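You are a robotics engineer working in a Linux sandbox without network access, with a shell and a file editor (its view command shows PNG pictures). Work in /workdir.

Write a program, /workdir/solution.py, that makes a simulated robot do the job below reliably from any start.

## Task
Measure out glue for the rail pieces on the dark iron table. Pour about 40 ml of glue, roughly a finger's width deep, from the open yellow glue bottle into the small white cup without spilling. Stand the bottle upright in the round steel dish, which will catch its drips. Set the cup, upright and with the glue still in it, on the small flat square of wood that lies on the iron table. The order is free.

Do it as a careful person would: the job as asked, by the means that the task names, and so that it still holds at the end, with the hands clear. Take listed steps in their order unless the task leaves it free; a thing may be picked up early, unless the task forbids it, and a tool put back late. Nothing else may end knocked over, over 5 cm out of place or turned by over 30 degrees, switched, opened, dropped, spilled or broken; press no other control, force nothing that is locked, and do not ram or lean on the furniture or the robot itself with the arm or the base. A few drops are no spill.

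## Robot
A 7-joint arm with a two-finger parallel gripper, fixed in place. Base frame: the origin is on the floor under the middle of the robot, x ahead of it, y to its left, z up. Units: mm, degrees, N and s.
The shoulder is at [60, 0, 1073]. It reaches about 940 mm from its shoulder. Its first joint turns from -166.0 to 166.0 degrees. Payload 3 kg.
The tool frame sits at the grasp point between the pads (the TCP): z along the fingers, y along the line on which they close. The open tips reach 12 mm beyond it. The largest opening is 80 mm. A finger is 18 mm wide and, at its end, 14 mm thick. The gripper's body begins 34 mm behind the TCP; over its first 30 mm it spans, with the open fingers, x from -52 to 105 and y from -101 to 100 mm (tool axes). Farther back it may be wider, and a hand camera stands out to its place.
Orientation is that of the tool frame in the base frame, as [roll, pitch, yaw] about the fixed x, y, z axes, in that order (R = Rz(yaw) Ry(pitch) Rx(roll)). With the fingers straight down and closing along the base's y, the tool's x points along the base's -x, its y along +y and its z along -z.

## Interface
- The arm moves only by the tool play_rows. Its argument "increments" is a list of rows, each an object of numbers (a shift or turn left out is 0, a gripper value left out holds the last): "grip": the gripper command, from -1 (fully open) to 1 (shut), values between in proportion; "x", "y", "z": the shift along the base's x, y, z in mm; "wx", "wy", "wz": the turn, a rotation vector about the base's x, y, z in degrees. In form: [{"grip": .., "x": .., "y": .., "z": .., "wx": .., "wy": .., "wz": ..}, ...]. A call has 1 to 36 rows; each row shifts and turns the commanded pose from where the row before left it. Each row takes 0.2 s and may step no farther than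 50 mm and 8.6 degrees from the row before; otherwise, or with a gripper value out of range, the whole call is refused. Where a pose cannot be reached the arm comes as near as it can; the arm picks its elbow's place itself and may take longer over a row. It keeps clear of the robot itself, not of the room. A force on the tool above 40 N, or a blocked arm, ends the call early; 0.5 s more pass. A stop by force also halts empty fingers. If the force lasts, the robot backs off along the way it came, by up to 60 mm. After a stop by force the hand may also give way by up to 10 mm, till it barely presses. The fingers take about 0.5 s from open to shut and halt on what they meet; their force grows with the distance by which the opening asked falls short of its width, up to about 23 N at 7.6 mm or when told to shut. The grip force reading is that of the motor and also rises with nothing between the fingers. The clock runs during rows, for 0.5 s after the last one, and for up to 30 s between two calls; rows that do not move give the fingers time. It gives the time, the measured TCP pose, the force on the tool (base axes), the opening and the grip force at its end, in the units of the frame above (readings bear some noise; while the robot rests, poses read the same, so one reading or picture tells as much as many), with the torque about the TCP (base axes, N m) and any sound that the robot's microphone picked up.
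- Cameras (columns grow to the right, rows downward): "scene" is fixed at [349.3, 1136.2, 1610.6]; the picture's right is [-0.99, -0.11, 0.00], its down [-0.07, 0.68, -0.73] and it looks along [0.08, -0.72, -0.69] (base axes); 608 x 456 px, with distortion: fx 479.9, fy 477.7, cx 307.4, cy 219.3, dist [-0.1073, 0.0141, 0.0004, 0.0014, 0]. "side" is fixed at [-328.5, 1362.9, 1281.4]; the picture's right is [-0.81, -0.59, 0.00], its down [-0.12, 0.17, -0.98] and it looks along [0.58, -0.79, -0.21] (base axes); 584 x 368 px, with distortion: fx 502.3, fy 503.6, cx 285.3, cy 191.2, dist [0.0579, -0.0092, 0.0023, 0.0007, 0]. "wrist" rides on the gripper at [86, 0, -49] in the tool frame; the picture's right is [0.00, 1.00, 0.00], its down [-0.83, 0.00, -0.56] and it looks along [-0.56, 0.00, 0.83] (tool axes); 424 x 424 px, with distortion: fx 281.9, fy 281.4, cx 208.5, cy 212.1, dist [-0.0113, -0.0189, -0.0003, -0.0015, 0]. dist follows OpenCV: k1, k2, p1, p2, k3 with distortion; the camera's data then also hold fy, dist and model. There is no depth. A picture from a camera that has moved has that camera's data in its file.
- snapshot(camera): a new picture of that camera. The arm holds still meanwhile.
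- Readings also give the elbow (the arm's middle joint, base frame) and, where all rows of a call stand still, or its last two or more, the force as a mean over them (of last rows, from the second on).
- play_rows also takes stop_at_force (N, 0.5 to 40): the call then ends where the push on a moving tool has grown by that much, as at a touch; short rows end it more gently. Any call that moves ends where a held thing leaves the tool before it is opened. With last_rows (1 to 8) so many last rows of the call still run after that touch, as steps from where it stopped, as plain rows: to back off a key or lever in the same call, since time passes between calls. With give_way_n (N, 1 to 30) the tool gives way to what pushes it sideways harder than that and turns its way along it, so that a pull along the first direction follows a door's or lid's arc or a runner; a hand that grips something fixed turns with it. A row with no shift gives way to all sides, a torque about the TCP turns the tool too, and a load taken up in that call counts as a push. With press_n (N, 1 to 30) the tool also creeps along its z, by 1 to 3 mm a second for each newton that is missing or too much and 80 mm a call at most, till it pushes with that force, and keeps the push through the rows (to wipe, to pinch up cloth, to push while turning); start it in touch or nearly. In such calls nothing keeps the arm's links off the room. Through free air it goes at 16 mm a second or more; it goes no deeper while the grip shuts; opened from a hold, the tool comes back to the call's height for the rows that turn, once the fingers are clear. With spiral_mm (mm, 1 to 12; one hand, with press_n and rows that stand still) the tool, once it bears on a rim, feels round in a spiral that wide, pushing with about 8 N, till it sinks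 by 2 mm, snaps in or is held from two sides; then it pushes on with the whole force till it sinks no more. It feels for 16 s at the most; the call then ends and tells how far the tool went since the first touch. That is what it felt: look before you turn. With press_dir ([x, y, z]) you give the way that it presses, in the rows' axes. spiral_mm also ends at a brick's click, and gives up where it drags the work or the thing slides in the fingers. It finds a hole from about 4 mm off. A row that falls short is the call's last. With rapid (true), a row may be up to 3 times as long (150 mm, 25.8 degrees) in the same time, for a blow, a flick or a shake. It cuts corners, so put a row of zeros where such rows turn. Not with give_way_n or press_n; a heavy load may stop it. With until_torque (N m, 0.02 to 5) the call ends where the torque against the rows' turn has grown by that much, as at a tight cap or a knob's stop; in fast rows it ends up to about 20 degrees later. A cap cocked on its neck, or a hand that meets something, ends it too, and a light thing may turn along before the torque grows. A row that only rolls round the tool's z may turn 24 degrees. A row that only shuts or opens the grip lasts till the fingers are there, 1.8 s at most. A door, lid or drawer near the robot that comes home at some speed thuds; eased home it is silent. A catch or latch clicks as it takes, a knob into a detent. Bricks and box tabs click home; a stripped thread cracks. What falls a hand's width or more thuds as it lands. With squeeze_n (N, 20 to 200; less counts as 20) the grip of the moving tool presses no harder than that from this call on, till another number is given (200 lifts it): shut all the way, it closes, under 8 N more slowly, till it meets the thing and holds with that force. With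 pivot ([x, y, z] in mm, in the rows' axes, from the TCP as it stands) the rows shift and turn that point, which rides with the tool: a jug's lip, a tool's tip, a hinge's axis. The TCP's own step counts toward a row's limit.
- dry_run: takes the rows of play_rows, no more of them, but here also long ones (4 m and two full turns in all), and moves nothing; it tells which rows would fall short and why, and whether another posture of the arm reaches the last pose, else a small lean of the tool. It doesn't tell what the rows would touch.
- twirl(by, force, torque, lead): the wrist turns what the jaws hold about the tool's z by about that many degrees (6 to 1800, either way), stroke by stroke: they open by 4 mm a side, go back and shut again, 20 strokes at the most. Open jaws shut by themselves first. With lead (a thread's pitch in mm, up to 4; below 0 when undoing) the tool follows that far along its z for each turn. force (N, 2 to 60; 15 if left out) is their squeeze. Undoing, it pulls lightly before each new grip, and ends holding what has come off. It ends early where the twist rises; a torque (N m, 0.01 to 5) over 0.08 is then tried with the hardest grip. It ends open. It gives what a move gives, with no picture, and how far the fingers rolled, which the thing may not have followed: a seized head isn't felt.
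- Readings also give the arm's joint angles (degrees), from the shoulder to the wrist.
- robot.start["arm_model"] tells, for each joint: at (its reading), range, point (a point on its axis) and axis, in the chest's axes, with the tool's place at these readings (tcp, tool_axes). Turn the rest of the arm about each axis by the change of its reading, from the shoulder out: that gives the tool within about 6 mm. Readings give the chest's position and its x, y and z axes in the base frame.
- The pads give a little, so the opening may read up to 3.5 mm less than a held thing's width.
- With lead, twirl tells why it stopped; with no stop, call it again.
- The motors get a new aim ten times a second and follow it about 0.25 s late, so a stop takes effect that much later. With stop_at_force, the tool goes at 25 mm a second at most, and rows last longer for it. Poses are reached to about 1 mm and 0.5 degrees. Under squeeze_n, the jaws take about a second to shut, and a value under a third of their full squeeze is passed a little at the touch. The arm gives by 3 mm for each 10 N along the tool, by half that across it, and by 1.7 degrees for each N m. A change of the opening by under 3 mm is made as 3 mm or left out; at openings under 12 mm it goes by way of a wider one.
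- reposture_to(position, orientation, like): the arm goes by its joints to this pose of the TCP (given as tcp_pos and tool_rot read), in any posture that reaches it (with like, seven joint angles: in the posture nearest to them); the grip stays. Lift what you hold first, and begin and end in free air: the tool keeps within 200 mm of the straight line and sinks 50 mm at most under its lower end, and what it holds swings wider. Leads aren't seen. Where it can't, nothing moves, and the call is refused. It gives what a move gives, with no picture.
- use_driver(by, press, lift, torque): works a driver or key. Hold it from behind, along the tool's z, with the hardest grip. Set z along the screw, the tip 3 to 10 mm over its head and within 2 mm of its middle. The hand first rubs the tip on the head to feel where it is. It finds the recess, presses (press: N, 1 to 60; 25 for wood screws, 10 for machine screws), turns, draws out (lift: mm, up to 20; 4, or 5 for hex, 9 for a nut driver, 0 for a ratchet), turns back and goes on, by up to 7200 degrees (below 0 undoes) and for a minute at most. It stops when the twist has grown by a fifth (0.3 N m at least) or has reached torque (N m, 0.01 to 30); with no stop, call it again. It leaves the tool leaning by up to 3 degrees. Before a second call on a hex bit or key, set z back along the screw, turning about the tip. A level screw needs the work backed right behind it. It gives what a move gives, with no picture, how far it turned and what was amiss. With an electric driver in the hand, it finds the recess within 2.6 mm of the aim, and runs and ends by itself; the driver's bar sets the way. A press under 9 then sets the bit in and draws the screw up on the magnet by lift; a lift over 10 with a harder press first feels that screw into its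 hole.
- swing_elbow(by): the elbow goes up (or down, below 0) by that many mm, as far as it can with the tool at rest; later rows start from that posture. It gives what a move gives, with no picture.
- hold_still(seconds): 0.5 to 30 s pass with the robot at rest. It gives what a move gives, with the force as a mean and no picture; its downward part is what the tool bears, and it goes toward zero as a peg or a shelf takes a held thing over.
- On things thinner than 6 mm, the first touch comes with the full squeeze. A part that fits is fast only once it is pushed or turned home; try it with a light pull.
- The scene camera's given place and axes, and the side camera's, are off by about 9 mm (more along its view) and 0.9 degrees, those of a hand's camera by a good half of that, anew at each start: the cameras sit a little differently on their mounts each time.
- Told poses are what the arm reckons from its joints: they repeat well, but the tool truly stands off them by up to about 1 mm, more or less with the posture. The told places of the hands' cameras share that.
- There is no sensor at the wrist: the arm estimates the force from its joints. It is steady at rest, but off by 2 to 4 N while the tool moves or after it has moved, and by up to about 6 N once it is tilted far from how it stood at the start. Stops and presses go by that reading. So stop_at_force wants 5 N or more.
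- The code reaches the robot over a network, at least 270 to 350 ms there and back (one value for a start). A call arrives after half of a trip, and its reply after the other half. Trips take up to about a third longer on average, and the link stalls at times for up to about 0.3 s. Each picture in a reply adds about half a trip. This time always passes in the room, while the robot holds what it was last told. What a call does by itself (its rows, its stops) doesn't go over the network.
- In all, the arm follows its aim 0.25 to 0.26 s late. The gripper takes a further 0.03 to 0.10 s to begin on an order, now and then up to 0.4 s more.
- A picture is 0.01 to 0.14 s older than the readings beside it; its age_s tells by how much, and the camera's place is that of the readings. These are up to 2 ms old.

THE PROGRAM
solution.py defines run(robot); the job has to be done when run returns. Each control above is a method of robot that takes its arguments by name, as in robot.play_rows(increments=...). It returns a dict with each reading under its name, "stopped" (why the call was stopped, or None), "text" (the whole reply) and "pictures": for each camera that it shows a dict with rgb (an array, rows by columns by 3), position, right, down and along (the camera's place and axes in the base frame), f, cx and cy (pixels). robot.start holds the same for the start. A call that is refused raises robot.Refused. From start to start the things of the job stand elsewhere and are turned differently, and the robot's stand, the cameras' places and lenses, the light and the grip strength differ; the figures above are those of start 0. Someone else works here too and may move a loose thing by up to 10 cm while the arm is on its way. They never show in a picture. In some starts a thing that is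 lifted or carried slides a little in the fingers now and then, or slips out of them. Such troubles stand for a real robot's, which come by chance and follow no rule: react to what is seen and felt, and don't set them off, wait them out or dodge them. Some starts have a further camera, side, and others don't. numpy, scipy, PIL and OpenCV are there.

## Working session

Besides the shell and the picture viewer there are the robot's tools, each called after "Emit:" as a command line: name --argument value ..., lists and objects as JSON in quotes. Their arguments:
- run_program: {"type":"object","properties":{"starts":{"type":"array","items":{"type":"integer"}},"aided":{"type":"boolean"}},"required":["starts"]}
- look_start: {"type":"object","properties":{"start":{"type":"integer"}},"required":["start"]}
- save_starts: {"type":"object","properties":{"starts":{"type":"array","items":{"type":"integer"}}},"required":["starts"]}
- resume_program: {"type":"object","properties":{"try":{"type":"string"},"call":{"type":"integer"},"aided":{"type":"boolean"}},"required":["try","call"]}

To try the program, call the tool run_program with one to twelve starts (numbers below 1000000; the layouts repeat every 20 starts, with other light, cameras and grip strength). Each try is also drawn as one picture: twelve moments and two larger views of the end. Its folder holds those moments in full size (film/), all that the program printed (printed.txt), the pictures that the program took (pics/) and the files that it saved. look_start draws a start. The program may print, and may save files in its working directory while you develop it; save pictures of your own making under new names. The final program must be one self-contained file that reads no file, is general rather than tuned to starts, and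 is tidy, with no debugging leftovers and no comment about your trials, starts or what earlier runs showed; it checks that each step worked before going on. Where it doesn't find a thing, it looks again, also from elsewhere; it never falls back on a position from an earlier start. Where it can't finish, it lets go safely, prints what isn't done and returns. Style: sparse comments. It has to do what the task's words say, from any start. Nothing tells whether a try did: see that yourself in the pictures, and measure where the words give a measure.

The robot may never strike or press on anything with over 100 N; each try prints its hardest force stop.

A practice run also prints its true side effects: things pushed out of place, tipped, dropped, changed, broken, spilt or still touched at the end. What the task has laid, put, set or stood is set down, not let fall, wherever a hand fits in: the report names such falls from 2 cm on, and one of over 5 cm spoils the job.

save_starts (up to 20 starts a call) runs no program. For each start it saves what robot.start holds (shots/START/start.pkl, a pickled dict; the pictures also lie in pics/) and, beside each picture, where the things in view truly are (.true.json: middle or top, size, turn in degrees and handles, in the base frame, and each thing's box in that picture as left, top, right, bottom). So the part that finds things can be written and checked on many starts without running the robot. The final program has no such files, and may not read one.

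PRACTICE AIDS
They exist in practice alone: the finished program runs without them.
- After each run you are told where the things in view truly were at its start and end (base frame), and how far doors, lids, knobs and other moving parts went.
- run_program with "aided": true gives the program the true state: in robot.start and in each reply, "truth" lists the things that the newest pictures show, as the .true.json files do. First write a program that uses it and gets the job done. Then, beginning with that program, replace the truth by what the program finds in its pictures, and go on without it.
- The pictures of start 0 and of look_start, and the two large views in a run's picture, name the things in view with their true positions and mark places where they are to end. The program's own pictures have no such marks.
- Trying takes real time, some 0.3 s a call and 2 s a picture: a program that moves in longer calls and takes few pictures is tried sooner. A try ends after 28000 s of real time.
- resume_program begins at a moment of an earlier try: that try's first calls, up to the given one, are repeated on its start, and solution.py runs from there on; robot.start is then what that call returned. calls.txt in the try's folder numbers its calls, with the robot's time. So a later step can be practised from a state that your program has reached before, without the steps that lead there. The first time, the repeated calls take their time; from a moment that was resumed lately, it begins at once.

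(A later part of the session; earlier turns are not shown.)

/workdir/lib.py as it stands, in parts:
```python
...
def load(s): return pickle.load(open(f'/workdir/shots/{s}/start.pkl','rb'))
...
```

```bash
cd /workdir && cat src/b_see.py src/c_plan.py
```

```text
class View:
    """An undistorted picture with its camera; mount corrects the camera's place (mm) and turn."""

    def __init__(self, picture, mount=None, hidden=None):
        self.picture = picture
        self.axes = Rotation.from_matrix(np.c_[picture["right"], picture["down"], picture["along"]]).as_matrix()
        self.position = np.array(picture["position"], float)
        if mount is not None:
            self.position = self.position + self.axes @ mount[:3]
            self.axes = self.axes @ Rotation.from_rotvec(mount[3:], degrees=True).as_matrix()
        self.lens = np.array([[picture["f"], 0, picture["cx"]],
                              [0, picture.get("fy", picture["f"]), picture["cy"]], [0, 0, 1]])
        size = picture["rgb"].shape[1::-1]
        u, v = cv2.initUndistortRectifyMap(self.lens, np.array(picture.get("dist", [0.0] * 5)), None, self.lens,
                                           size, cv2.CV_32FC1)
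        self.rgb = cv2.remap(picture["rgb"], u, v, cv2.INTER_CUBIC)
        self.seen = ((u > 1) & (v > 1) & (u < size[0] - 2) & (v < size[1] - 2)).astype(np.uint8)
        self.channels = {}
        if hidden is not None:
            self.hide(hidden)

    def hide(self, balls):
        """Leaves out what lies behind these spheres."""
        around = np.r_[np.eye(3), -np.eye(3), np.array(list(itertools.product((-1, 1), repeat=3))) / 3 ** 0.5]
        for ball in balls:
            pixels = self.project(ball[:3] + 1.1 * ball[3] * around)
            if np.abs(pixels).max() < 3000:
                cv2.fillConvexPoly(self.seen, cv2.convexHull(np.int32(pixels)), 0)
        self.channels = {}

    def project(self, points):
        p = (points - self.position).astype(np.float32) @ (self.axes @ self.lens.T).astype(np.float32)
        return np.where(p[..., 2:] > 5, p[..., :2] / np.maximum(p[..., 2:], 5), np.float32(-9999))

    def rays(self, pixels):
        rays = np.c_[pixels, np.ones(len(pixels))] @ np.linalg.inv(self.lens).T @ self.axes.T
        return rays / norm(rays)[:, None]

    def channel(self, name):
        if name not in self.channels:
            r, g, b = np.moveaxis(cv2.GaussianBlur(self.rgb.astype(np.float32), (0, 0), 0.6), -1, 0) + 15
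            self.channels[name] = np.where(self.seen, {
                "bright": lambda: np.log(r + g + b),
                "white": lambda: np.log(np.minimum(np.minimum(r, g), b)),
                "red": lambda: np.log(r),
                "warm": lambda: np.log(r / b),
                "yellow": lambda: np.log(g / b),
                "blue": lambda: np.clip(np.log(b / r), 0.45, 1.0),
            }[name](), np.float32(np.nan))
        return self.channels[name]

    def sample(self, name, points):
        """The channel's values where the points appear; NaN for those out of sight."""
        pixels = self.project(points).reshape(-1, points.shape[-2], 2)
        values = [cv2.remap(self.channel(name), part, None, cv2.INTER_LINEAR, borderValue=np.nan)
                  for part in np.array_split(pixels, len(pixels) // 30000 + 1)]
        return np.concatenate(values).reshape(points.shape[:-1])

    def step(self, name, inside, outside, full):
        """How much higher the channel is inside an outline than outside, levelling off near full."""
        return np.tanh((self.sample(name, inside) - self.sample(name, outside)) / full)


def placed(points, guesses):
    """The points shifted by each guess's x and y and, if it has a third number, turned by that."""
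    if guesses.shape[1] > 2:
        points = points @ np.swapaxes(yaw_matrix(guesses[:, 2]), 1, 2)
    return points + np.c_[guesses[:, :2], np.zeros(len(guesses))][:, None]


def circle(radius, z, count=32):
    return radius * unit(np.arange(count) * 360 / count) + z * UP


def grid(*ranges):
    return np.stack(np.meshgrid(*ranges, indexing="ij"), -1).reshape(-1, len(ranges)).astype(float)


def rate(outline, views, guesses, blur, least=0.5):
    """The mean evidence for each guess; too little of its outline in sight counts against it."""
    scores = []
    for part in np.array_split(guesses, len(guesses) // 4000 + 1):
        evidence = np.stack([outline(view, part, blur) for view in views], 1)
        count = np.maximum(np.isfinite(evidence).sum((1, 2)), least * evidence.shape[2] * len(views) ** 0.5)
        scores.append(np.nansum(evidence, (1, 2)) / count)
    return np.concatenate(scores)


def climb(outline, views, guess, steps, blurs, least=0.5):
    """Moves a guess to where it rates best, in steps that shrink with the blur."""
    around = grid(*[(0, -1, 1, -2, 2)] * len(guess)) * steps
    for blur in blurs:
        for _ in range(6):
            guesses = guess + around * blur / 3
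            scores = rate(outline, views, guesses, blur, least)
            guess = guesses[scores.argmax()]
            if scores.argmax() == 0:
                break
    return guess, scores.max()


def search(outline, views, guesses, steps, blurs, least=0.5):
    """The best place for an outline among rough guesses, and its rating."""
    scores = rate(outline, views, guesses, blurs[0], least)
    found = []
    for _ in range(5):
        if scores.max() > 0.5 * max([score for _, score in found], default=-2):
            best = guesses[scores.argmax()]
            found.append(climb(outline, views, best, steps, blurs, least))
            scores[norm(guesses[:, :2] - best[:2]) < 4 * blurs[0]] = -2
    return max(found, key=lambda item: item[1])


def line(a, b, count):
    return np.linspace(a, b, count, dtype=float)


def rough_furniture(view, guesses, blur):
    """The blue clamp bars, the panel's edge and the white scale, as seen from afar."""
    x, y = np.eye(3)[:2]
    bars = np.concatenate([line((375, box[1].mean(), box[2].mean()), (min(box[0, 1], 900) - 35, box[1].mean(),
                                box[2].mean()), 10 if box[0, 1] > 900 else 5) for box in FURNITURE[4::2]])
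    panel, scale = line((575, -500, 947), (575, 550, 947), 14), line((-50, 160, 856), (-50, 660, 856), 8)
    pairs = [("blue", bars, bars + 70 * y, 0.3), ("blue", bars, bars - 70 * y, 0.3),
             ("warm", panel + 1.5 * blur * x, panel - (25 + 1.5 * blur) * x, 0.2),
             ("white", scale, scale + 28 * x, 0.8), ("white", scale, scale - 28 * x, 0.8)]
    return np.concatenate([view.step(name, placed(a, guesses), placed(b, guesses), full)
                           for name, a, b, full in pairs], -1)


def furniture_outline(view, guesses, blur):
    x, y = np.eye(3)[:2] * blur
    panel, front = line((575, -300, 947), (575, 550, 947), 30), line((0, 150, TABLE), (0, 690, TABLE), 20)
    bar, fence = line((360, 208, 1009), (520, 208, 1009), 12), line((20, 59, 922), (550, 59, 922), 20)
    side = np.sign((view.position - placed(bar[:1], guesses)[0, 0]) @ unit(guesses[0, 2] + 90))
    bar = bar - (0, 7 * side, 0)
    pairs = [("red", panel + x, panel - x, 0.6), ("bright", front + x, front - x, 0.6),
             ("blue", bar + side * y, bar - side * y, 0.3), ("red", fence - y, fence + y, 0.4)]
    return np.concatenate([view.step(name, placed(a, guesses), placed(b, guesses), full)
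                           for name, a, b, full in pairs], -1)


def find_room(views):
    span = np.arange(-500, 501, 25)
    guess, score = search(rough_furniture, views, grid(span, span, np.arange(-180, 180, 4)), (1, 1, 0.15),
                          (20, 10, 5), least=1)
    return Room(guess[:2], guess[2]), score


def refine_room(room, views):
    guess, score = climb(furniture_outline, views, np.r_[room.origin[:2], room.yaw], (1, 1, 0.15), (12, 6, 3, 2))
    return Room(guess[:2], guess[2]), score


def calibrate(views):
    """How the wrist camera really sits, from points matched between views and the table's height."""
    sift = cv2.SIFT_create(contrastThreshold=0.012)
    features = [sift.detectAndCompute(cv2.cvtColor(view.rgb, cv2.COLOR_RGB2GRAY),
                                      cv2.erode(view.seen, np.ones((9, 9)))) for view in views]
    index, rays = [], []
    for pair in itertools.combinations([i for i, (keys, _) in enumerate(features) if len(keys) > 20], 2):
        matches = [(a.queryIdx, a.trainIdx) for a, b in cv2.BFMatcher().knnMatch(
            features[pair[0]][1], features[pair[1]][1], k=2) if a.distance < 0.78 * b.distance]
        if len(matches) > 8:
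            index += [pair] * len(matches)
            rays.append(np.stack([views[i].rays(np.array([features[i][0][k].pt for k in keys]) - 0.25) @ views[i].axes
                                  for i, keys in zip(pair, zip(*matches))], 1))
    if len(index) < 60:
        return np.zeros(6)
    index, rays = np.array(index), np.concatenate(rays)
    axes, places = np.array([view.axes for view in views])[index], np.array([view.position for view in views])[index]

    def crossing(mount):
        origins = places + axes @ mount[:3]
        turned = rays @ Rotation.from_rotvec(mount[3:], degrees=True).as_matrix().T
        a, b = np.einsum("nkij,nkj->kni", axes, turned)
        normal, base = np.cross(a, b), origins[:, 1] - origins[:, 0]
        sine = norm(normal) + 1e-6
        depth = (np.cross(base, b) * normal).sum(1) / sine ** 2
        pixels = (base * normal).sum(1) / sine / (np.abs(depth) + 100) * views[0].lens[0, 0]
        return pixels, (origins[:, 0, 2] + depth * a[:, 2] - TABLE) * sine

    def residuals(mount, matched, flat):
        pixels, height = crossing(mount)
        return np.r_[pixels[matched], 0.7 * height[flat], mount / (6, 6, 6, 0.7, 0.7, 0.7)]

    mount = np.zeros(6)
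    for off, above in ((10, 6), (3, 3), (1.5, 1.5)):
        pixels, height = crossing(mount)
        matched = np.abs(pixels) < off
        mount = least_squares(residuals, mount, args=(matched, matched & (np.abs(height) < above)),
                              loss="cauchy", f_scale=0.6).x
    return mount


class Hold:
    """How an upright thing sits in the hand: its foot and its axes in the tool frame."""

    def __init__(self, pose, foot, balls):
        tool = axes_of(pose)
        self.foot = (np.asarray(foot) - pose[:3]) @ tool
        self.axes = tool.T @ yaw_matrix(pose[3])
        self.lean, self.pitch, self.shape = pose[4], pose[5], balls

    @property
    def balls(self):
        return carried(self.shape, self.foot, self.axes)

    def pose_for(self, place, heading, tilt=0.0, point=(0, 0, 0)):
        """The tool pose that brings a point of the thing to a place, tipped forward by tilt."""
        heading, tilt = np.broadcast_arrays(np.asarray(heading, float), np.asarray(tilt, float))
        pose = np.stack([0 * tilt] * 3 + [heading, self.lean + 0 * tilt, self.pitch + tilt], -1)
        pose[..., :3] = place - axes_of(pose) @ (self.foot + self.axes @ point)
        return pose


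def crowding(gap, wanted):
    """The cost of passing something closely; infinite for a touch."""
    return np.where(gap < 2, np.inf, 3 * np.maximum(0, 1 - gap / wanted) ** 2)


class Planner:
    """Chooses among many ways to do a move the one that is clearest of things and of joint limits."""

    LEVELS = (0, 25, 40, 60, 85, 115, 150, 190, 250)

    def __init__(self, arm, room):
        self.arm, self.room = arm, room

    def hand_cost(self, paths, balls, cylinders, wanted=25, table=True):
        gap = self.room.clearance(carried(balls, paths[..., :3], axes_of(paths)), cylinders, table)
        return crowding(gap.min(-1), wanted)

    def arm_cost(self, q, paths, cylinders):
        postures, miss = self.arm.follow(q, paths)
        gap = self.room.clearance(self.arm.balls(postures), cylinders).min(-1)
        cost = crowding(gap - 5, 35) + self.arm.strain(postures).max(-1)
        return np.where(miss > 4, np.inf, cost), postures

    def lift_off(self, pose, opening, cylinders, hold):
        """A pose just above this one, a little away from whatever stands closest."""
        options = np.tile(raised(pose, 12), (9, 1))
        options[1:, :3] += 6 * unit(np.arange(0, 360, 45.0))
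        balls = carried(np.r_[hand_balls(opening), hold.balls], options[:, :3], axes_of(options))
        return options[np.minimum(self.room.clearance(balls, cylinders, table=False), 8).argmax()]

    def routes(self, start, q, goals, opening, cylinders, hold=None, over=()):
        """For each goal the cost, the corners and the last posture of the best way up, across and down.

        The cylinders in over may be touched at the way's two ends by a held thing.
        """
        ends = np.repeat(goals[:, None], 2, 1)
        turn = wrap(goals[:, 3] - start[3])
        ends[:, 0, 3], ends[:, 1, 3] = start[3] + turn, start[3] + turn - np.copysign(360, turn)
        ends = ends.reshape(-1, 6)
        hand, things = hand_balls(opening), [*cylinders, *over]
        best, ways = np.full(len(ends), np.inf), np.zeros((len(ends), 5, 6))
        for level, detour in itertools.product(self.LEVELS, range(3)):
            cost = level / 150 + 0.15 * (detour > 0)
            todo = np.flatnonzero((best > cost) & (np.abs(ends[:, 3] - start[3]) < 260))
            if not len(todo):
                continue
            corners = np.stack(np.broadcast_arrays(start, start, start, ends[todo], ends[todo]), 1)
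            corners[:, 1:4, 2] = np.maximum(corners[:, 1:4, 2], np.minimum(start[2], ends[todo, 2:3]) + level)
            corners[:, 2] = (corners[:, 1] + corners[:, 3]) / 2
            if detour:
                corners[:, 2] = corners[:, 2 * detour - 1] - np.r_[140 * unit(self.room.yaw), 0, 0, 0]
            paths = between(list(corners.swapaxes(0, 1)), (5, *[(11, 11), (7, 17), (17, 7)][detour], 5))
            cost += self.hand_cost(paths, hand, things) + self.hand_cost(paths[:, 4:-5], hand, things) / 2
            if hold is not None:
                cost += self.hand_cost(paths, hold.balls, cylinders, 10, table=False)
                cost += self.hand_cost(paths[:, 4:-5], hold.balls, things, 22)
            better = cost < best[todo]
            best[todo[better]], ways[todo[better]] = cost[better], corners[better]
        last = np.zeros((len(ends), 7))
        good = np.flatnonzero(np.isfinite(best))
        if len(good):
            cost, postures = self.arm_cost(q, between(list(ways[good].swapaxes(0, 1)), (3, 16, 16, 3)), things)
            best[good] += cost + np.abs(ends[good, 3] - start[3]) / 400
            last[good] = postures[:, -1]
        pick = 2 * np.arange(len(goals)) + best.reshape(-1, 2).argmin(1)
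        return best[pick], ways[pick], last[pick]
```

```bash
cd /workdir && cat src/d_move.py src/e_grasp.py exp2.py; for s in 1 12 14; do echo == $s; cat runs/007_start$s/out.txt | cut -c1-220; done
```

```text
class Mover:
    """Sends moves to the robot and keeps its latest readings."""

    def __init__(self, robot):
        self.robot = robot
        self.note(robot.start)
        self.aim = self.pose

    def note(self, reply):
        self.reply, self.width = reply, reply["width"]
        self.q = np.array(reply["joint angles"], float)
        self.pose = pose_of(reply["tcp_pos"], Rotation.from_euler("xyz", reply["tool_rot"], degrees=True).as_matrix())
        self.time = reply["time_s"]
        if reply["stopped"]:
            self.aim = self.pose
        return reply

    def play(self, poses, grip=None, **options):
        """One row for each pose. Tells whether all rows ran."""
        for first in range(0, len(poses), 36):
            chunk = np.array([self.aim, *poses[first:first + 36]])
            turns = Rotation.from_matrix(axes_of(chunk))
            steps = np.c_[np.diff(chunk[:, :3], axis=0), (turns[1:] * turns[:-1].inv()).as_rotvec(degrees=True)]
            rows = [dict(zip(("x", "y", "z", "wx", "wy", "wz"), map(float, step))) for step in steps]
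            if grip is not None:
                rows[0]["grip"] = grip
            self.aim = chunk[-1]
            if self.note(self.robot.play_rows(increments=rows, **options))["stopped"]:
                return False
        return True

    def eased(self, corners, step, turn):
        """Poses through the corners, slowing down at each of them."""
        corners = np.array(corners, float).reshape(-1, 6)
        corners[:, 3] += 360 * np.round((self.aim[3] - corners[0, 3]) / 360)
        if len(corners) > 3 and np.allclose(corners[2], (corners[1] + corners[3]) / 2):
            corners = np.delete(corners, 2, 0)
        poses = []
        for a, b in zip([self.aim, *corners], corners):
            length = max(norm(b[:3] - a[:3]) / step, np.abs(b[3:] - a[3:]).sum() / turn)
            if length > 0.15:
                count = int(np.ceil(length + 1.4))
                weights = np.minimum(1, 0.3 + 0.5 * np.minimum(np.arange(count), np.arange(count)[::-1]))
                weights = np.r_[weights, np.ones(max(0, int(np.ceil(length - weights.sum()))))]
                weights = np.r_[np.sort(weights)[::2], np.sort(weights)[1::2][::-1]]
                poses += [a + (b - a) * t for t in np.cumsum(weights) / weights.sum()]
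        return poses or [corners[-1]]

    def go(self, corners, step=42.0, turn=7.5, **options):
        poses = self.eased(corners, step, turn)
        if not self.play(poses, **options):
            raise Trouble(f"a move was stopped: {self.reply['stopped']}")
        if norm(self.pose[:3] - poses[-1][:3]) > 10:
            raise Trouble("a move fell short")

    def set_opening(self, opening):
        self.note(self.robot.play_rows(increments=[{"grip": 1 - opening / 40}]))

    def wait(self, seconds):
        self.note(self.robot.hold_still(seconds=seconds))

    def reposture(self, pose, like):
        rotation = Rotation.from_matrix(axes_of(pose)).as_euler("xyz", degrees=True)
        self.note(self.robot.reposture_to(position=pose[:3].tolist(), orientation=rotation.tolist(),
                                          like=like.tolist()))
        if not self.reply["stopped"]:
            self.aim = pose


GRIP_PITCH, GRIP_BACK = 14.0, 3.0
LIP = np.array([NECK_R, 0, BOTTLE_H])
TILTS = np.arange(0.0, 101.0, 5.0)


def cup_grips(cup):
    """Poses that pinch the cup's wall, one finger inside."""
    depth, taper = 11.0, np.degrees(np.arctan2(CUP_R - 1.5 - CUP_FOOT_R, CUP_H))
    radius = CUP_R - 2.5 - depth * np.tan(np.radians(taper))
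    return np.array([[*(cup + radius * unit(heading + 90.0 * side) + (CUP_H - depth) * UP),
                      heading, -side * taper, pitch]
                     for heading in np.arange(0, 360, 15.0) for side in (-1, 1) for pitch in (85, 70, 55)])


def bottle_grips(bottle, headings):
    return np.array([[*(bottle - GRIP_BACK * unit(heading) + height * UP), heading, 0, GRIP_PITCH]
                     for heading in headings for height in (100.0, 105.0, 110.0)])


def backed(poses, back, up=0.0):
    poses = raised(poses, up)
    poses[..., :3] -= back * axes_of(poses)[..., 2]
    return poses


def pour_arcs(planner, hold, cup, headings, cylinders):
    """For each heading the tool poses at TILTS, with the lip as low over the cup as it can safely be."""
    lips = cup + CUP_H * UP - np.interp(TILTS, (0, 45), (65, 6))[:, None] * unit(headings)[:, None]
    arcs = hold.pose_for(lips, headings[:, None], TILTS, LIP)
    balls = np.r_[hold.balls, hand_balls(2 * BOTTLE_R)]
    heights = np.full(arcs.shape[:2], 250.0)
    for height in range(244, 20, -6):
        trial = raised(arcs, height)
        gap = planner.room.clearance(carried(balls, trial[..., :3], axes_of(trial)), cylinders)
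        heights[(gap > np.interp(TILTS, (30, 55), (24, 13))) & (heights < height + 11)] = height
    heights = np.maximum.accumulate(heights[:, ::-1], 1)[:, ::-1]
    return raised(arcs, heights), heights


def camera_pose(target, distance, heading, pitch):
    """The tool pose from which the wrist camera looks straight at a point."""
    pose = np.array([0, 0, 0, heading, 0, pitch], float)
    pose[:3] = target - axes_of(pose) @ (CAMERA_AT + distance * CAMERA_ALONG)
    return pose

import pickle
def run(robot):
    log=[]
    import contextlib,traceback
    with open('out.txt','w') as f,contextlib.redirect_stdout(f):
        try: run2(robot,log);e='ok'
        except Exception as x: e='FAILED '+repr(x)[:100];print(traceback.format_exc())
    print(e)
    pickle.dump(log,open('log.pkl','wb'))
def run2(robot,log):
    np.set_printoptions(precision=1,suppress=True,linewidth=150)
    T={};full={}
    def upd(r):
        for t in r['truth']:
            c=np.array(t['centre']);n=t['name']
            if n in T and norm(c-T[n])>3 and n not in held: print('   MOVED',n,T[n],c,M.time)
            T[n]=c;full[n]=t
    held=[];M=Mover(robot);upd(robot.start)
    def at(n): return np.r_[T[n][:2],TABLE]
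    arm=Arm(robot.start)
    def snap(tag,cams=('wrist',)):
        for c in cams[::-1]:
            s=robot.snapshot(camera=c);upd(s);log.append((tag,c,s['pictures'][c],M.reply,s['truth']))
        ex=''
        if held: ex=((T[held[0]]-M.pose[:3])@axes_of(M.pose),full[held[0]]['tilt'],held[0] in[t['name'] for t in s['truth']])
        print(tag,M.time,M.pose,M.width,M.reply['grasp_force'],M.reply['contact_force'][2],*ex)
        return s['pictures'][cams[0]]
    def view(p,mount=None): return View(p,mount,carried(hand_balls(M.width)[-8:],M.pose[:3],axes_of(M.pose)))
    pics=robot.start['pictures'];sc=View(pics['scene']);first=[sc,view(pics['wrist'])]
    mid=sc.position+sc.axes[:,2]*(TABLE-sc.position[2])/sc.axes[2,2];b=bearing(mid-arm.shoulder)
    V=[]
    for db in sorted((-22,22),key=lambda d:abs(b+d-bearing(M.pose[:3]-arm.shoulder))):
        M.go([*(arm.shoulder+400*unit(b+db))[:2],1290,180+b+db*.3,0,92]);V.append(view(snap('over')))
    room,score=find_room(first+V);print('room',room.origin,room.yaw,score);P=Planner(arm,room)
    tall=[(0,0,3000,1050)]
    for tgt,h,p in(((270,200),135,68),((330,130),200,62),((300,20),250,72)):
        g=camera_pose(room.to_base([*tgt,TABLE]),450,room.yaw+h,p)
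        c,ways,q=P.routes(M.pose,M.q,g[None],80,tall);print(c,q)
        if np.isfinite(c[0]): M.go(ways[0]);V.append(view(snap('survey')))
    mount=calibrate(V);print('mount',mount.round(2).tolist())
    W=[View(v.picture,mount) for v in V]
    for w,v in zip(W,V): w.seen=v.seen
    room,score=refine_room(room,W);print('room',room.origin,room.yaw,score);P=Planner(arm,room)
    B,C,D,Wd='glue bottle','glue cup','steel parts dish','rail offcut'
    clutter=[(*room.to_base([350,-83,0])[:2],20,915),(*room.to_base([460,319,0])[:2],38,946)]
    def cyl(*names): return clutter+[(*T[n][:2],{B:33,C:42,D:76,Wd:50}[n],full[n]['foot_top_z'][1]) for n in names]
    for _ in range(3):
        cup=at(C);G=cup_grips(cup);pre=backed(G,70)
        c=P.hand_cost(between([pre,G],[5]),hand_balls(40),cyl(B,D,Wd))+np.abs(G[:,5]-85)/60
        k=np.argsort(c)[:40];G,pre,c=G[k],pre[k],c[k]
        c2,ways,q=P.routes(M.pose,M.q,pre,40,cyl(B,C,D,Wd))
        i=np.argmin(c+c2);print(c[i],c2[i]);assert np.isfinite(c[i]+c2[i])
        M.go(ways[i],grip=0.0);snap('precup')
        if norm(at(C)-cup)<3:break
    M.go(G[i],20);M.set_opening(0);snap('cup');held.append(C)
    H=Hold(M.pose,cup,CUP_BALLS);M.go(P.lift_off(M.pose,4,cyl(B,D,Wd),H),12);snap('cupoff')
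    for _ in range(3):
        wood=at(Wd);goals=H.pose_for(wood+(WOOD_H+8)*UP,M.pose[3]+np.arange(-180,180,15.))
        c,ways,q=P.routes(M.pose,M.q,goals,4,cyl(B,D),H,cyl(Wd)[-1:]);i=np.argmin(c);print(c[i],ways[i][1,2]);assert np.isfinite(c[i])
        M.go(ways[i],25,6);snap('overwood',('wrist','scene'))
        if norm(at(Wd)-wood)<3:break
    assert M.width>1.5
    M.play([raised(M.aim,-2*k) for k in range(1,7)],stop_at_force=6);snap('down')
    M.set_opening(36);M.go(backed(M.aim,70),20);snap('placed');held.clear()
    for attempt in range(3):
      try:
        for _ in range(3):
            bottle=at(B)
            G=bottle_grips(bottle,bearing(bottle-arm.shoulder)+np.arange(-70,71,5.));pre=backed(G,80,30);top=raised(pre,130)
            paths=between([G,pre,top],[5,4]);paths=np.concatenate([G[:,None],paths],1)
            c=P.hand_cost(paths,hand_balls(80),cyl(C,D,Wd))+(G[:,2]-TABLE-100)/50
            k=np.argsort(c)[:24];k=k[np.isfinite(c[k])]
            b=bearing(bottle-arm.shoulder)
            seeds=np.array([[b-s*e*.6,30,s*e,100,s*120,40,s*50] for s in(-1,1) for e in(-50,-25,0,25,50)],float)
            kk=np.repeat(k,len(seeds));q,miss=arm.solve(np.tile(seeds,(len(k),1)),G[kk],30)
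            c2,Q=P.arm_cost(q,paths[kk],cyl(C,D,Wd));c2+=c[kk]
            j=np.argmin(c2);i=kk[j];print(c2[j],c[i],G[i],Q[j,0]);assert np.isfinite(c2[j])
            M.go(raised(M.aim,1170-M.aim[2]),grip=-1);M.reposture(top[i],Q[j,-1]);snap('top')
            M.go(pre[i]);snap('pre')
            if norm(at(B)-bottle)<3:break
        M.go(G[i],20);snap('at');M.set_opening(0);held.append(B);snap('shut')
        H=Hold(M.pose,bottle,BOTTLE_BALLS)
        M.go(P.lift_off(M.pose,64,cyl(C,D,Wd),H),12);snap('off')
        for _ in range(3):
            cup=at(C)+WOOD_H*UP
            heads=np.arange(0,360,15.);arcs,hs=pour_arcs(P,H,cup,heads,cyl(C,D,Wd))
            c,ways,q=P.routes(M.pose,M.q,arcs[:,0],64,cyl(C,D,Wd),H);c2,Q=P.arm_cost(q,arcs,cyl(C,D,Wd));c3=c+c2+hs[:,13]/25
            i=np.argmin(c3);print(heads[i],c[i],c2[i],hs[i,13],ways[i][1,2]);assert np.isfinite(c3[i])
            M.go(ways[i][:2],18,5);snap('lifted')
            M.go(ways[i][[1,1,2,3,4]][1:],25,5);snap('prepour',('wrist','scene'))
            if norm(at(C)[:2]-cup[:2])<3:break
        break
      except Trouble as e:
        print('SLIP',e,M.pose,M.width);held.clear();M.wait(1);snap('slip',('wrist','scene'));print(full[B])
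    def arc(t): return np.array([np.interp(t,TILTS,a) for a in arcs[i].T])
    M.play([arc(t)+[0,0,t/2,0,0,0] for t in np.linspace(2,50,14)]);snap('t50')
    off=M.pose[5]-H.pitch-full[B]['tilt'];print('pivot',off);assert abs(off)<12
    ax=Rotation.from_euler('ZY',[M.pose[3],full[B]['tilt']],degrees=True).as_matrix()
    H.axes=axes_of(M.pose).T@ax;H.foot=(T[B]-84*ax[:,2]-M.pose[:3])@axes_of(M.pose);H.pitch+=off
    arcs,hs=pour_arcs(P,H,cup,heads[i:i+1],cyl(C,D,Wd));i=0
    M.go(arc(54),20,4);snap('t54')
    extra=0
    for t in range(56,84,2):
        M.play([arc(t)]);M.wait(1);v=View(snap(f't{t}'),mount)
        y=v.sample('yellow',cup+circle(27,6)[None]);y=np.nanpercentile(y,10);print('   y',y)
        extra+=y>.17
        if extra>=2:break
    for _ in range(5): M.wait(1);snap('w')
    snap('w',('wrist','scene'))
    M.play([arc(u) for u in np.linspace(t,0,22)]);snap('back')
    for _ in range(3):
        dish=at(D);goals=H.pose_for(dish+(DISH_FLOOR+10)*UP,M.pose[3]+np.arange(-180,180,10.))
        c,ways,q=P.routes(M.pose,M.q,goals,64,cyl(C,Wd),H,cyl(D)[-1:]);i=np.argmin(c);print(c[i],ways[i][[1,3]]);assert np.isfinite(c[i])
        M.go(ways[i][:4],25,6);snap('overdish',('wrist','scene'))
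        if norm(at(D)-dish)<3:break
    M.go(ways[i][4],20);M.play([raised(M.aim,-2*k) for k in range(1,10)],stop_at_force=7);snap('indish')
    M.set_opening(80);M.go([backed(M.aim,30),backed(M.aim,80,40)],20);snap('left');print(M.q)
== 1
over 2.1 [ 337.1 -289.  1290.   149.3   -0.2   91.9] 79.9 0.2 -1.3
over 5.6 [ 458.9  -14.7 1290.1  162.6    0.2   92.1] 79.9 0.1 -0.7
room [365.  -76.7   0. ] -44.5 0.6362951914469401
[0.2] [[-48.8  26.7  47.7  69.8   2.5  93.3  85.6]]
survey 16.9 [ 697.8  -91.8 1222.8   90.6   -0.1   68. ] 79.9 0.0 1.4
[inf] [[-24.9  45.3  16.8  30.4  -7.4 131.6  12.3]]
[0.3] [[-78.1  15.5  61.1  84.  -26.  101.5 -44.2]]
survey 22.1 [ 541.  -297.7 1219.  -154.5   -0.1   72. ] 79.9 0.0 -1.1
mount [-0.33, -3.2, 3.53, 0.09, 0.31, 0.15]
room [372.  -80.3   0. ] -45.05 0.5943898622154584
0.0003323207080364247 0.011327254319546398
   MOVED glue cup [ 660. -215.  886.] [ 641. -167.  886.] 26.8
precup 26.8 [ 641.1 -171.8  969.9 -150.1    8.    84.6] 40.0 0.0 -1.3
0.0003323207080364247 0.00014059292077661211
precup 29.1 [ 622.6 -124.2  970.2 -150.     8.1   84.6] 40.0 0.1 -0.3
cup 33.0 [ 622.4 -135.6  902.4 -150.1    8.3   84.7] 3.6 21.8 4.1
cupoff 35.1 [ 622.8 -136.6  914.7 -150.2    8.2   84.7] 3.4 22.2 -0.9 [ -1.3 -33.1  21.6] 2 True
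0.26666666666666666 954.7
overwood 40.3 [ 481.4    2.2  929.1 -150.1    8.2   84.6] 3.4 22.2 0.6 [ -1.7 -33.2  21. ] 2 True
down 43.7 [ 481.8    1.8  921.8 -150.     8.5   84.7] 3.4 22.1 0.7 [ -1.8 -33.9  20.9] 1 True
placed 47.9 [ 481.6   14.2  990.1 -150.     8.5   84.7] 35.5 0.0 0.6 [ -2.1 -34.6  90.4] 0 True
1.481114599729191 1.164753462857264 [ 761.  -305.6  970.    -8.5    0.    14. ] [ -5.3  34.6 -22.3 100.9 149.3  36.5  34.3]
top 54.7 [ 683.9 -294.6 1148.8   -8.3    0.3   14. ] 79.9 0.0 1.5
pre 57.2 [ 684.2 -293.8 1019.2   -8.3    0.1   13.9] 79.9 0.0 0.4
at 60.0 [ 760.7 -305.6  970.    -8.3    0.1   14. ] 79.9 0.1 0.2
shut 62.3 [ 760.8 -305.4  970.1   -8.3   -0.    14. ] 62.5 21.6 0.5 [-24.5   0.1   9.5] 0 True
off 64.4 [ 760.7 -305.7  981.8   -8.3    0.    14. ] 62.5 22.4 -3.7 [-30.3  -0.    9.9] 1 True
135.0 0.638293513250665 0.044662180025909416 52.0 1006.8
lifted 67.2 [ 761.  -306.2 1006.7   -8.3    0.    14. ] 62.5 21.3 -2.6 [-31.2   0.5   9.9] 1 True
prepour 75.4 [ 560.1  -90.3 1070.2  134.7   -0.2   14.1] 62.3 21.4 -2.6 [-30.8   0.    9.5] 1 True
t50 80.3 [ 544.4  -74.4 1005.9  134.9   -0.3   63.7] 62.5 22.1 -1.7 [-30.4  -0.1  15. ] 40 True
pivot 9.699708515941794
t54 83.0 [540.5 -69.7 983.1 134.9  -0.1  77.6] 62.3 21.2 -3.6 [-30.2   0.2  16. ] 54 True
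t56 86.5 [540.8 -70.1 982.4 134.8   0.1  79.7] 62.3 21.4 -4.3 [-30.3   0.3  16.2] 56 True
   y 0.05451427
t58 90.1 [541.1 -70.3 981.9 134.9  -0.3  81.6] 62.3 21.4 -3.1 [-29.9  -0.6  15.7] 58 True
   y 0.054941587
t60 93.8 [541.7 -71.  981.4 134.8  -0.1  83.6] 62.1 21.2 -2.3 [-29.8  -0.4  16.2] 59 True
   y 0.053737625
t62 97.2 [541.8 -71.3 981.  134.8  -0.3  85.5] 62.1 20.9 -3.1 [-29.6   0.4  16.7] 61 True
   y 0.054791577
t64 100.9 [542.2 -71.2 979.9 134.9  -0.1  87.5] 62.1 21.4 -1.7 [-30.2   0.   16.6] 63 True
   y 0.054686625
t66 104.5 [542.  -71.9 979.6 134.9   0.   89.6] 62.1 21.3 -0.3 [-29.9  -0.   16.4] 65 True
   y 0.053975962
t68 108.1 [542.  -72.  979.2 134.8  -0.2  91.5] 62.1 21.2 -1.4 [-29.3   0.   17. ] 67 True
   y 0.054908574
t70 111.6 [542.3 -71.9 979.  134.9   0.   93.6] 62.1 21.1 -2.4 [-29.3   0.5  16.9] 69 True
   y 0.055519175
t72 115.2 [542.  -71.8 978.6 134.8  -0.3  95.3] 62.1 20.8 -1.5 [-29.9  -0.1  16.4] 71 True
   y 0.05526598
t74 118.7 [541.7 -71.3 977.1 134.9  -0.1  97.5] 62.1 21.2 -2.4 [-30.   -0.3  16.1] 73 True
   y 0.056917243
t76 122.2 [541.7 -71.  978.7 134.9  -0.4  99.6] 62.1 20.8 -3.0 [-29.6  -0.5  16.9] 75 True
   y 0.057277486
t78 126.0 [541.7 -71.3 980.4 134.8  -0.2 101.7] 62.1 21.4 -4.1 [-29.7   0.5  16.8] 77 True
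   y 0.05630891
t80 129.6 [541.4 -71.2 981.9 134.9   0.1 103.5] 62.1 21.6 -3.8 [-29.8   0.7  16.3] 79 True
   y 0.056828517
t82 133.2 [541.  -71.  981.6 134.9  -0.3 105.5] 62.1 21.4 -2.5 [-29.   0.  17.] 81 True
   y 0.05955323
w 135.6 [541.1 -71.  981.7 134.9  -0.3 105.5] 62.1 21.0 -2.5 [-29.   -0.   17.1] 81 True
w 138.1 [541.  -71.  981.7 134.9  -0.3 105.5] 62.1 21.4 -2.5 [-29.    0.   17.1] 81 True
w 140.7 [541.  -71.  981.7 134.9  -0.3 105.5] 62.1 21.5 -2.4 [-29.    0.   17.1] 81 True
w 143.1 [541.1 -71.  981.7 134.9  -0.3 105.5] 62.1 21.5 -2.3 [-29.2  -0.   16.1] 81 True
w 145.6 [541.  -71.  981.7 134.9  -0.3 105.5] 62.1 20.6 -2.3 [-29.    0.   17.1] 81 True
w 145.6 [541.  -71.  981.7 134.9  -0.3 105.5] 62.1 20.6 -2.3 [-29.    0.   17.1] 81 True
back 152.5 [ 559.1  -89.1 1078.9  134.9   -0.2   23.9] 62.1 20.9 -1.3 [-29.5   0.6  17.1] 1 True
0.42500000000000004 [[ 559.1  -89.1 1078.9  134.9   -0.2   23.9]
 [ 702.1   29.  1049.9  124.9   -0.    23.7]]
overdish 156.5 [ 702.4   29.4 1050.6  124.5   -0.2   23.6] 62.1 21.3 -2.8 [-29.4  -0.6  16.7] 1 True
indish 161.1 [702.5  29.9 991.8 124.5  -0.2  23.5] 62.1 21.1 2.5 [-29.6   0.4  16.6] 1 True
Traceback (most recent call last):
  File "solution.py", line 612, in run
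    try: run2(robot,log);e='ok'
         ~~~~^^^^^^^^^^^
  File "solution.py", line 723, in run2
    M.set_opening(80);M.go([backed(M.aim,30),backed(M.aim,80,40)],20);snap('left');print(M.q)
                      ~~~~^^^^^^^^^^^^^^^^^^^^^^^^^^^^^^^^^^^^^^^^^^^
  File "solution.py", line 546, in go
    raise Trouble("a move fell short")
<run_path>.Trouble: a move fell short

== 12
over 3.1 [  98.1  398.6 1289.8 -110.9    0.1   91.9] 80.0 0.0 0.2
over 6.1 [ 364.6  259.8 1289.1 -124.1    0.    91.7] 80.0 0.0 0.8
room [310.  253.3   0. ] -0.25 0.40362425910101996
[0.3] [[ 63.7  38.2 -50.8  52.7  50.6 106.1  75.1]]
survey 17.8 [ 557.4  475.  1223.1  135.    -0.1   67.8] 80.0 0.0 0.6
[inf] [[ 25.9  46.6  17.1  29.7  -4.2 129.3  21.2]]
[0.3] [[ 68.   16.9 -49.8  79.9  -1.2 100.4 -51.7]]
survey 22.7 [ 588.9  217.3 1219.4 -110.1   -0.1   71.9] 80.0 0.1 -0.4
mount [3.11, 0.24, -9.56, -0.02, -0.13, -0.11]
room [320.7 255.    0. ] -1.3877787807814457e-17 0.5730305721885279
inf 1.7136482081133864
Traceback (most recent call last):
  File "solution.py", line 612, in run
    try: run2(robot,log);e='ok'
         ~~~~^^^^^^^^^^^
  File "solution.py", line 658, in run2
    i=np.argmin(c+c2);print(c[i],c2[i]);assert np.isfinite(c[i]+c2[i])
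                                               ~~~~~~~~~~~^^^^^^^^^^^^
AssertionError

== 14
over 2.3 [ 284.6  331.  1289.9 -139.4    0.2   92. ] 80.0 0.1 -0.1
over 5.4 [ 451.8   82.  1289.9 -152.9    0.    91.7] 80.0 0.2 0.7
room [308.3 253.3   0. ] 0.0 0.41637738545735675
[0.2] [[42.8 30.2 -9.4 55.3 26.6 98.2 82.5]]
survey 16.1 [ 556.2  476.4 1222.2  135.     0.1   67.8] 80.0 0.1 0.9
[inf] [[ 23.8  46.1  23.2  32.2  -7.4 129.1  24. ]]
[0.3] [[ 28.4  11.8  -1.3  79.9 -12.1 101.4 -44. ]]
survey 21.0 [ 589.4  219.5 1220.4 -109.8   -0.1   71.7] 80.0 0.1 0.5
mount [1.81, -4.62, 2.19, 0.02, -0.32, -0.25]
room [318. 257.   0.] -0.05 0.5018560236150568
0.29368839656643103 0.4461368932223705
precup 28.7 [632.1 409.6 967.   90.   -8.2  69.9] 40.2 0.1 2.9
cup 32.4 [641.1 434.2 904.   90.1  -8.6  69.8] 4.7 32.0 3.2
cupoff 34.3 [642.  434.4 916.   90.1  -8.5  69.7] 4.7 31.5 -1.0 [-7.2 33.1 21. ] 3 True
0.5912553321217335 941.0
overwood 39.1 [470.3 351.6 931.9 120.   -8.7  69.5] 4.7 32.1 1.8 [-7.2 32.8 20.9] 3 True
down 42.0 [471.5 351.2 922.7 120.1  -9.5  69.5] 4.7 31.8 6.2 [-7.4 33.4 21.3] 1 True
placed 46.2 [475.  325.5 985.1 120.1  -8.7  70. ] 35.5 0.1 -0.8 [-5.7 33.2 88.5] 0 True
0.18419390385926138 0.1 [761.5 152.4 965.   32.3   0.   14. ] [-21.8  31.8  34.2 108.5 141.7  29.7  10.8]
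top 52.4 [ 695.4  110.6 1143.7   32.5    0.1   13.9] 80.0 0.0 1.9
pre 54.6 [ 695.6  110.6 1014.2   32.5    0.    13.9] 80.0 0.1 1.0
at 57.3 [760.9 152.3 964.8  32.5   0.   13.9] 80.0 0.0 2.7
shut 59.5 [761.2 152.8 965.1  32.5  -0.1  13.9] 62.4 32.2 2.4 [-19.8   0.5   8. ] 0 True
off 61.3 [761.1 152.7 977.2  32.5  -0.1  14. ] 62.4 32.0 -4.3 [-19.8   0.4   8.2] 0 True
150.0 0.9624509569764518 0.0 88.0 1062.2
lifted 64.9 [ 761.4  152.8 1062.3   32.5   -0.1   14. ] 62.4 31.6 -4.9 [-20.    0.3   7.9] 0 True
prepour 71.8 [ 575.6  326.3 1064.4  150.    -0.3   13.8] 62.4 31.8 -3.3 [-20.2  -0.8   7.6] 0 True
t50 76.3 [ 560.2  335.2 1061.3  150.1   -0.    63.9] 62.4 31.7 -2.6 [-19.9   0.1   7.3] 50 True
pivot 0.00018314933181784454
t54 78.4 [ 560.5  334.6 1025.8  150.1    0.1   67.9] 62.4 31.8 -2.5 [-20.4  -0.7   7.7] 54 True
t56 81.7 [ 561.3  334.2 1022.2  150.1   -0.1   70.1] 62.4 31.7 -3.0 [-19.8  -0.3   7.9] 56 True
   y 0.032736737
t58 85.1 [ 562.   333.9 1018.9  150.1    0.1   71.9] 62.4 32.3 -4.2 [-20.1  -0.7   8.1] 58 True
   y 0.033476714
t60 88.4 [ 562.2  333.7 1016.9  150.1    0.3   73.9] 62.4 31.7 -4.1 [-20.1  -0.1   7.6] 60 True
   y 0.034880403
t62 91.6 [ 562.9  334.3 1014.7  150.     0.    76.1] 62.4 31.9 -4.3 [-20.3  -0.5   8.1] 62 True
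   y 0.03515831
t64 94.9 [ 562.9  333.7 1011.4  150.1   -0.1   78. ] 62.4 32.2 -4.8 [-19.9  -0.9   7.4] 64 True
   y 0.036540445
t66 98.2 [ 562.8  333.6 1009.   150.    -0.1   80.1] 62.4 32.1 -4.2 [-20.4  -0.2   7.6] 66 True
   y 0.039410837
t68 101.5 [ 563.9  333.6 1006.9  150.    -0.1   82.2] 62.4 31.7 -5.0 [-20.   -0.3   8.3] 68 True
   y 0.035116896
t70 104.8 [ 563.8  333.1 1004.1  150.     0.2   83.9] 62.4 31.8 -4.1 [-20.   -0.6   8. ] 70 True
   y 0.03825458
t72 108.1 [ 563.6  332.9 1001.4  150.     0.    85.7] 62.4 32.0 -2.8 [-19.8  -0.4   7.9] 72 True
   y 0.033161018
t74 111.4 [563.4 333.3 998.9 150.    0.   87.9] 62.4 31.8 -2.3 [-19.8  -0.6   8.2] 74 True
   y 0.036745407
t76 114.7 [563.5 333.4 996.7 150.    0.   90. ] 62.4 32.1 -2.5 [-20.4  -0.3   7.7] 76 True
   y 0.0416789
t78 118.0 [563.2 333.4 994.2 149.9   0.   92.1] 62.4 31.8 -3.4 [-20.3  -0.1   8. ] 78 True
   y 0.093801886
t80 121.4 [563.5 333.3 991.8 149.9   0.1  93.9] 62.4 32.3 -2.5 [-19.8  -0.1   8.2] 80 True
   y 0.35774398
t82 124.6 [563.6 333.1 986.9 150.4  -0.1  95.8] 62.4 32.0 -1.8 [-19.4  -0.2   7.9] 82 True
   y 0.3557998
w 126.9 [563.6 333.1 986.9 150.4  -0.1  95.8] 62.0 31.6 -1.7 [-19.4  -0.2   7.9] 82 True
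w 129.2 [563.6 333.1 987.  150.4  -0.1  95.8] 62.0 31.5 -1.6 [-19.4  -0.2   8. ] 82 True
w 131.4 [563.6 333.1 987.  150.4  -0.1  95.8] 62.0 31.6 -1.6 [-19.4  -0.2   8. ] 82 True
w 133.7 [563.6 333.1 987.  150.4  -0.1  95.8] 62.0 32.2 -1.7 [-19.4  -0.2   8. ] 82 True
w 136.0 [563.6 333.1 987.  150.4  -0.1  95.8] 62.0 32.0 -1.5 [-19.4  -0.2   8. ] 82 True
w 136.0 [563.6 333.1 987.  150.4  -0.1  95.8] 62.0 32.0 -1.5 [-19.4  -0.2   8. ] 82 True
back 142.6 [ 575.2  326.8 1064.8  150.     0.    14.4] 62.0 31.5 -4.5 [-20.3  -0.6   8.7] 0 True
0.8367690467487251 [[ 575.2  326.8 1064.8  150.     0.    14.4]
 [ 499.7  567.7 1062.1   90.    -0.1   13.9]]
overdish 147.0 [ 499.6  567.  1061.8   90.1    0.    14.1] 62.4 31.5 -3.1 [-19.7   0.4   7. ] 0 True
indish 151.6 [499.7 566.6 978.9  90.   -0.   14. ] 62.4 32.2 1.5 [-19.7   0.3   7.4] 0 True
left 156.1 [ 499.5  488.6 1037.7   90.1   -0.    14. ] 80.0 0.0 -0.1 [-57.9   0.6  97.3] 0 True
[ -3.4  18.9  45.7 120.4 102.4  42.5  40.9]
```

```bash
cd /workdir && cat showlog.py; python3 - <<'E'
import pickle
for s in (1,14):
    L=pickle.load(open(f'runs/007_start{s}/log.pkl','rb'))
    print([(i,e[0],e[1][0]) for i,e in enumerate(L)])
E
```

```text
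from lib import *
import sys
L=pickle.load(open(sys.argv[1]+'/log.pkl','rb'));cams=sys.argv[2].split(',');sl=eval('np.s_['+sys.argv[3]+']') if len(sys.argv)>3 else np.s_[:]
ims=[]
for e in [e for e in L if e[1] in cams][sl]:
    im=e[2]['rgb'][:,:,::-1].copy();cv2.putText(im,e[0],(5,20),0,.7,(0,255,0),2);ims.append(im)
cv2.imwrite('v/a.png',mont(ims,int(sys.argv[4]) if len(sys.argv)>4 else 5,float(sys.argv[5]) if len(sys.argv)>5 else .8))
[(0, 'over', 'w'), (1, 'over', 'w'), (2, 'survey', 'w'), (3, 'survey', 'w'), (4, 'precup', 'w'), (5, 'precup', 'w'), (6, 'cup', 'w'), (7, 'cupoff', 'w'), (8, 'overwood', 's'), (9, 'overwood', 'w'), (10, 'down', 'w'), (11, 'placed', 'w'), (12, 'top', 'w'), (13, 'pre', 'w'), (14, 'at', 'w'), (15, 'shut', 'w'), (16, 'off', 'w'), (17, 'lifted', 'w'), (18, 'prepour', 's'), (19, 'prepour', 'w'), (20, 't50', 'w'), (21, 't54', 'w'), (22, 't56', 'w'), (23, 't58', 'w'), (24, 't60', 'w'), (25, 't62', 'w'), (26, 't64', 'w'), (27, 't66', 'w'), (28, 't68', 'w'), (29, 't70', 'w'), (30, 't72', 'w'), (31, 't74', 'w'), (32, 't76', 'w'), (33, 't78', 'w'), (34, 't80', 'w'), (35, 't82', 'w'), (36, 'w', 'w'), (37, 'w', 'w'), (38, 'w', 'w'), (39, 'w', 'w'), (40, 'w', 'w'), (41, 'w', 's'), (42, 'w', 'w'), (43, 'back', 'w'), (44, 'overdish', 's'), (45, 'overdish', 'w'), (46, 'indish', 'w')]
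[(0, 'over', 'w'), (1, 'over', 'w'), (2, 'survey', 'w'), (3, 'survey', 'w'), (4, 'precup', 'w'), (5, 'cup', 'w'), (6, 'cupoff', 'w'), (7, 'overwood', 's'), (8, 'overwood', 'w'), (9, 'down', 'w'), (10, 'placed', 'w'), (11, 'top', 'w'), (12, 'pre', 'w'), (13, 'at', 'w'), (14, 'shut', 'w'), (15, 'off', 'w'), (16, 'lifted', 'w'), (17, 'prepour', 's'), (18, 'prepour', 'w'), (19, 't50', 'w'), (20, 't54', 'w'), (21, 't56', 'w'), (22, 't58', 'w'), (23, 't60', 'w'), (24, 't62', 'w'), (25, 't64', 'w'), (26, 't66', 'w'), (27, 't68', 'w'), (28, 't70', 'w'), (29, 't72', 'w'), (30, 't74', 'w'), (31, 't76', 'w'), (32, 't78', 'w'), (33, 't80', 'w'), (34, 't82', 'w'), (35, 'w', 'w'), (36, 'w', 'w'), (37, 'w', 'w'), (38, 'w', 'w'), (39, 'w', 'w'), (40, 'w', 's'), (41, 'w', 'w'), (42, 'back', 'w'), (43, 'overdish', 's'), (44, 'overdish', 'w'), (45, 'indish', 'w'), (46, 'left', 'w')]
```

```bash
cd /workdir && python3 showlog.py runs/007_start14 wrist 27:42 5 0.8 && cp v/a.png v/b.png && python3 showlog.py runs/007_start1 wrist 29:44 5 0.8
```

```text
(no output)
```

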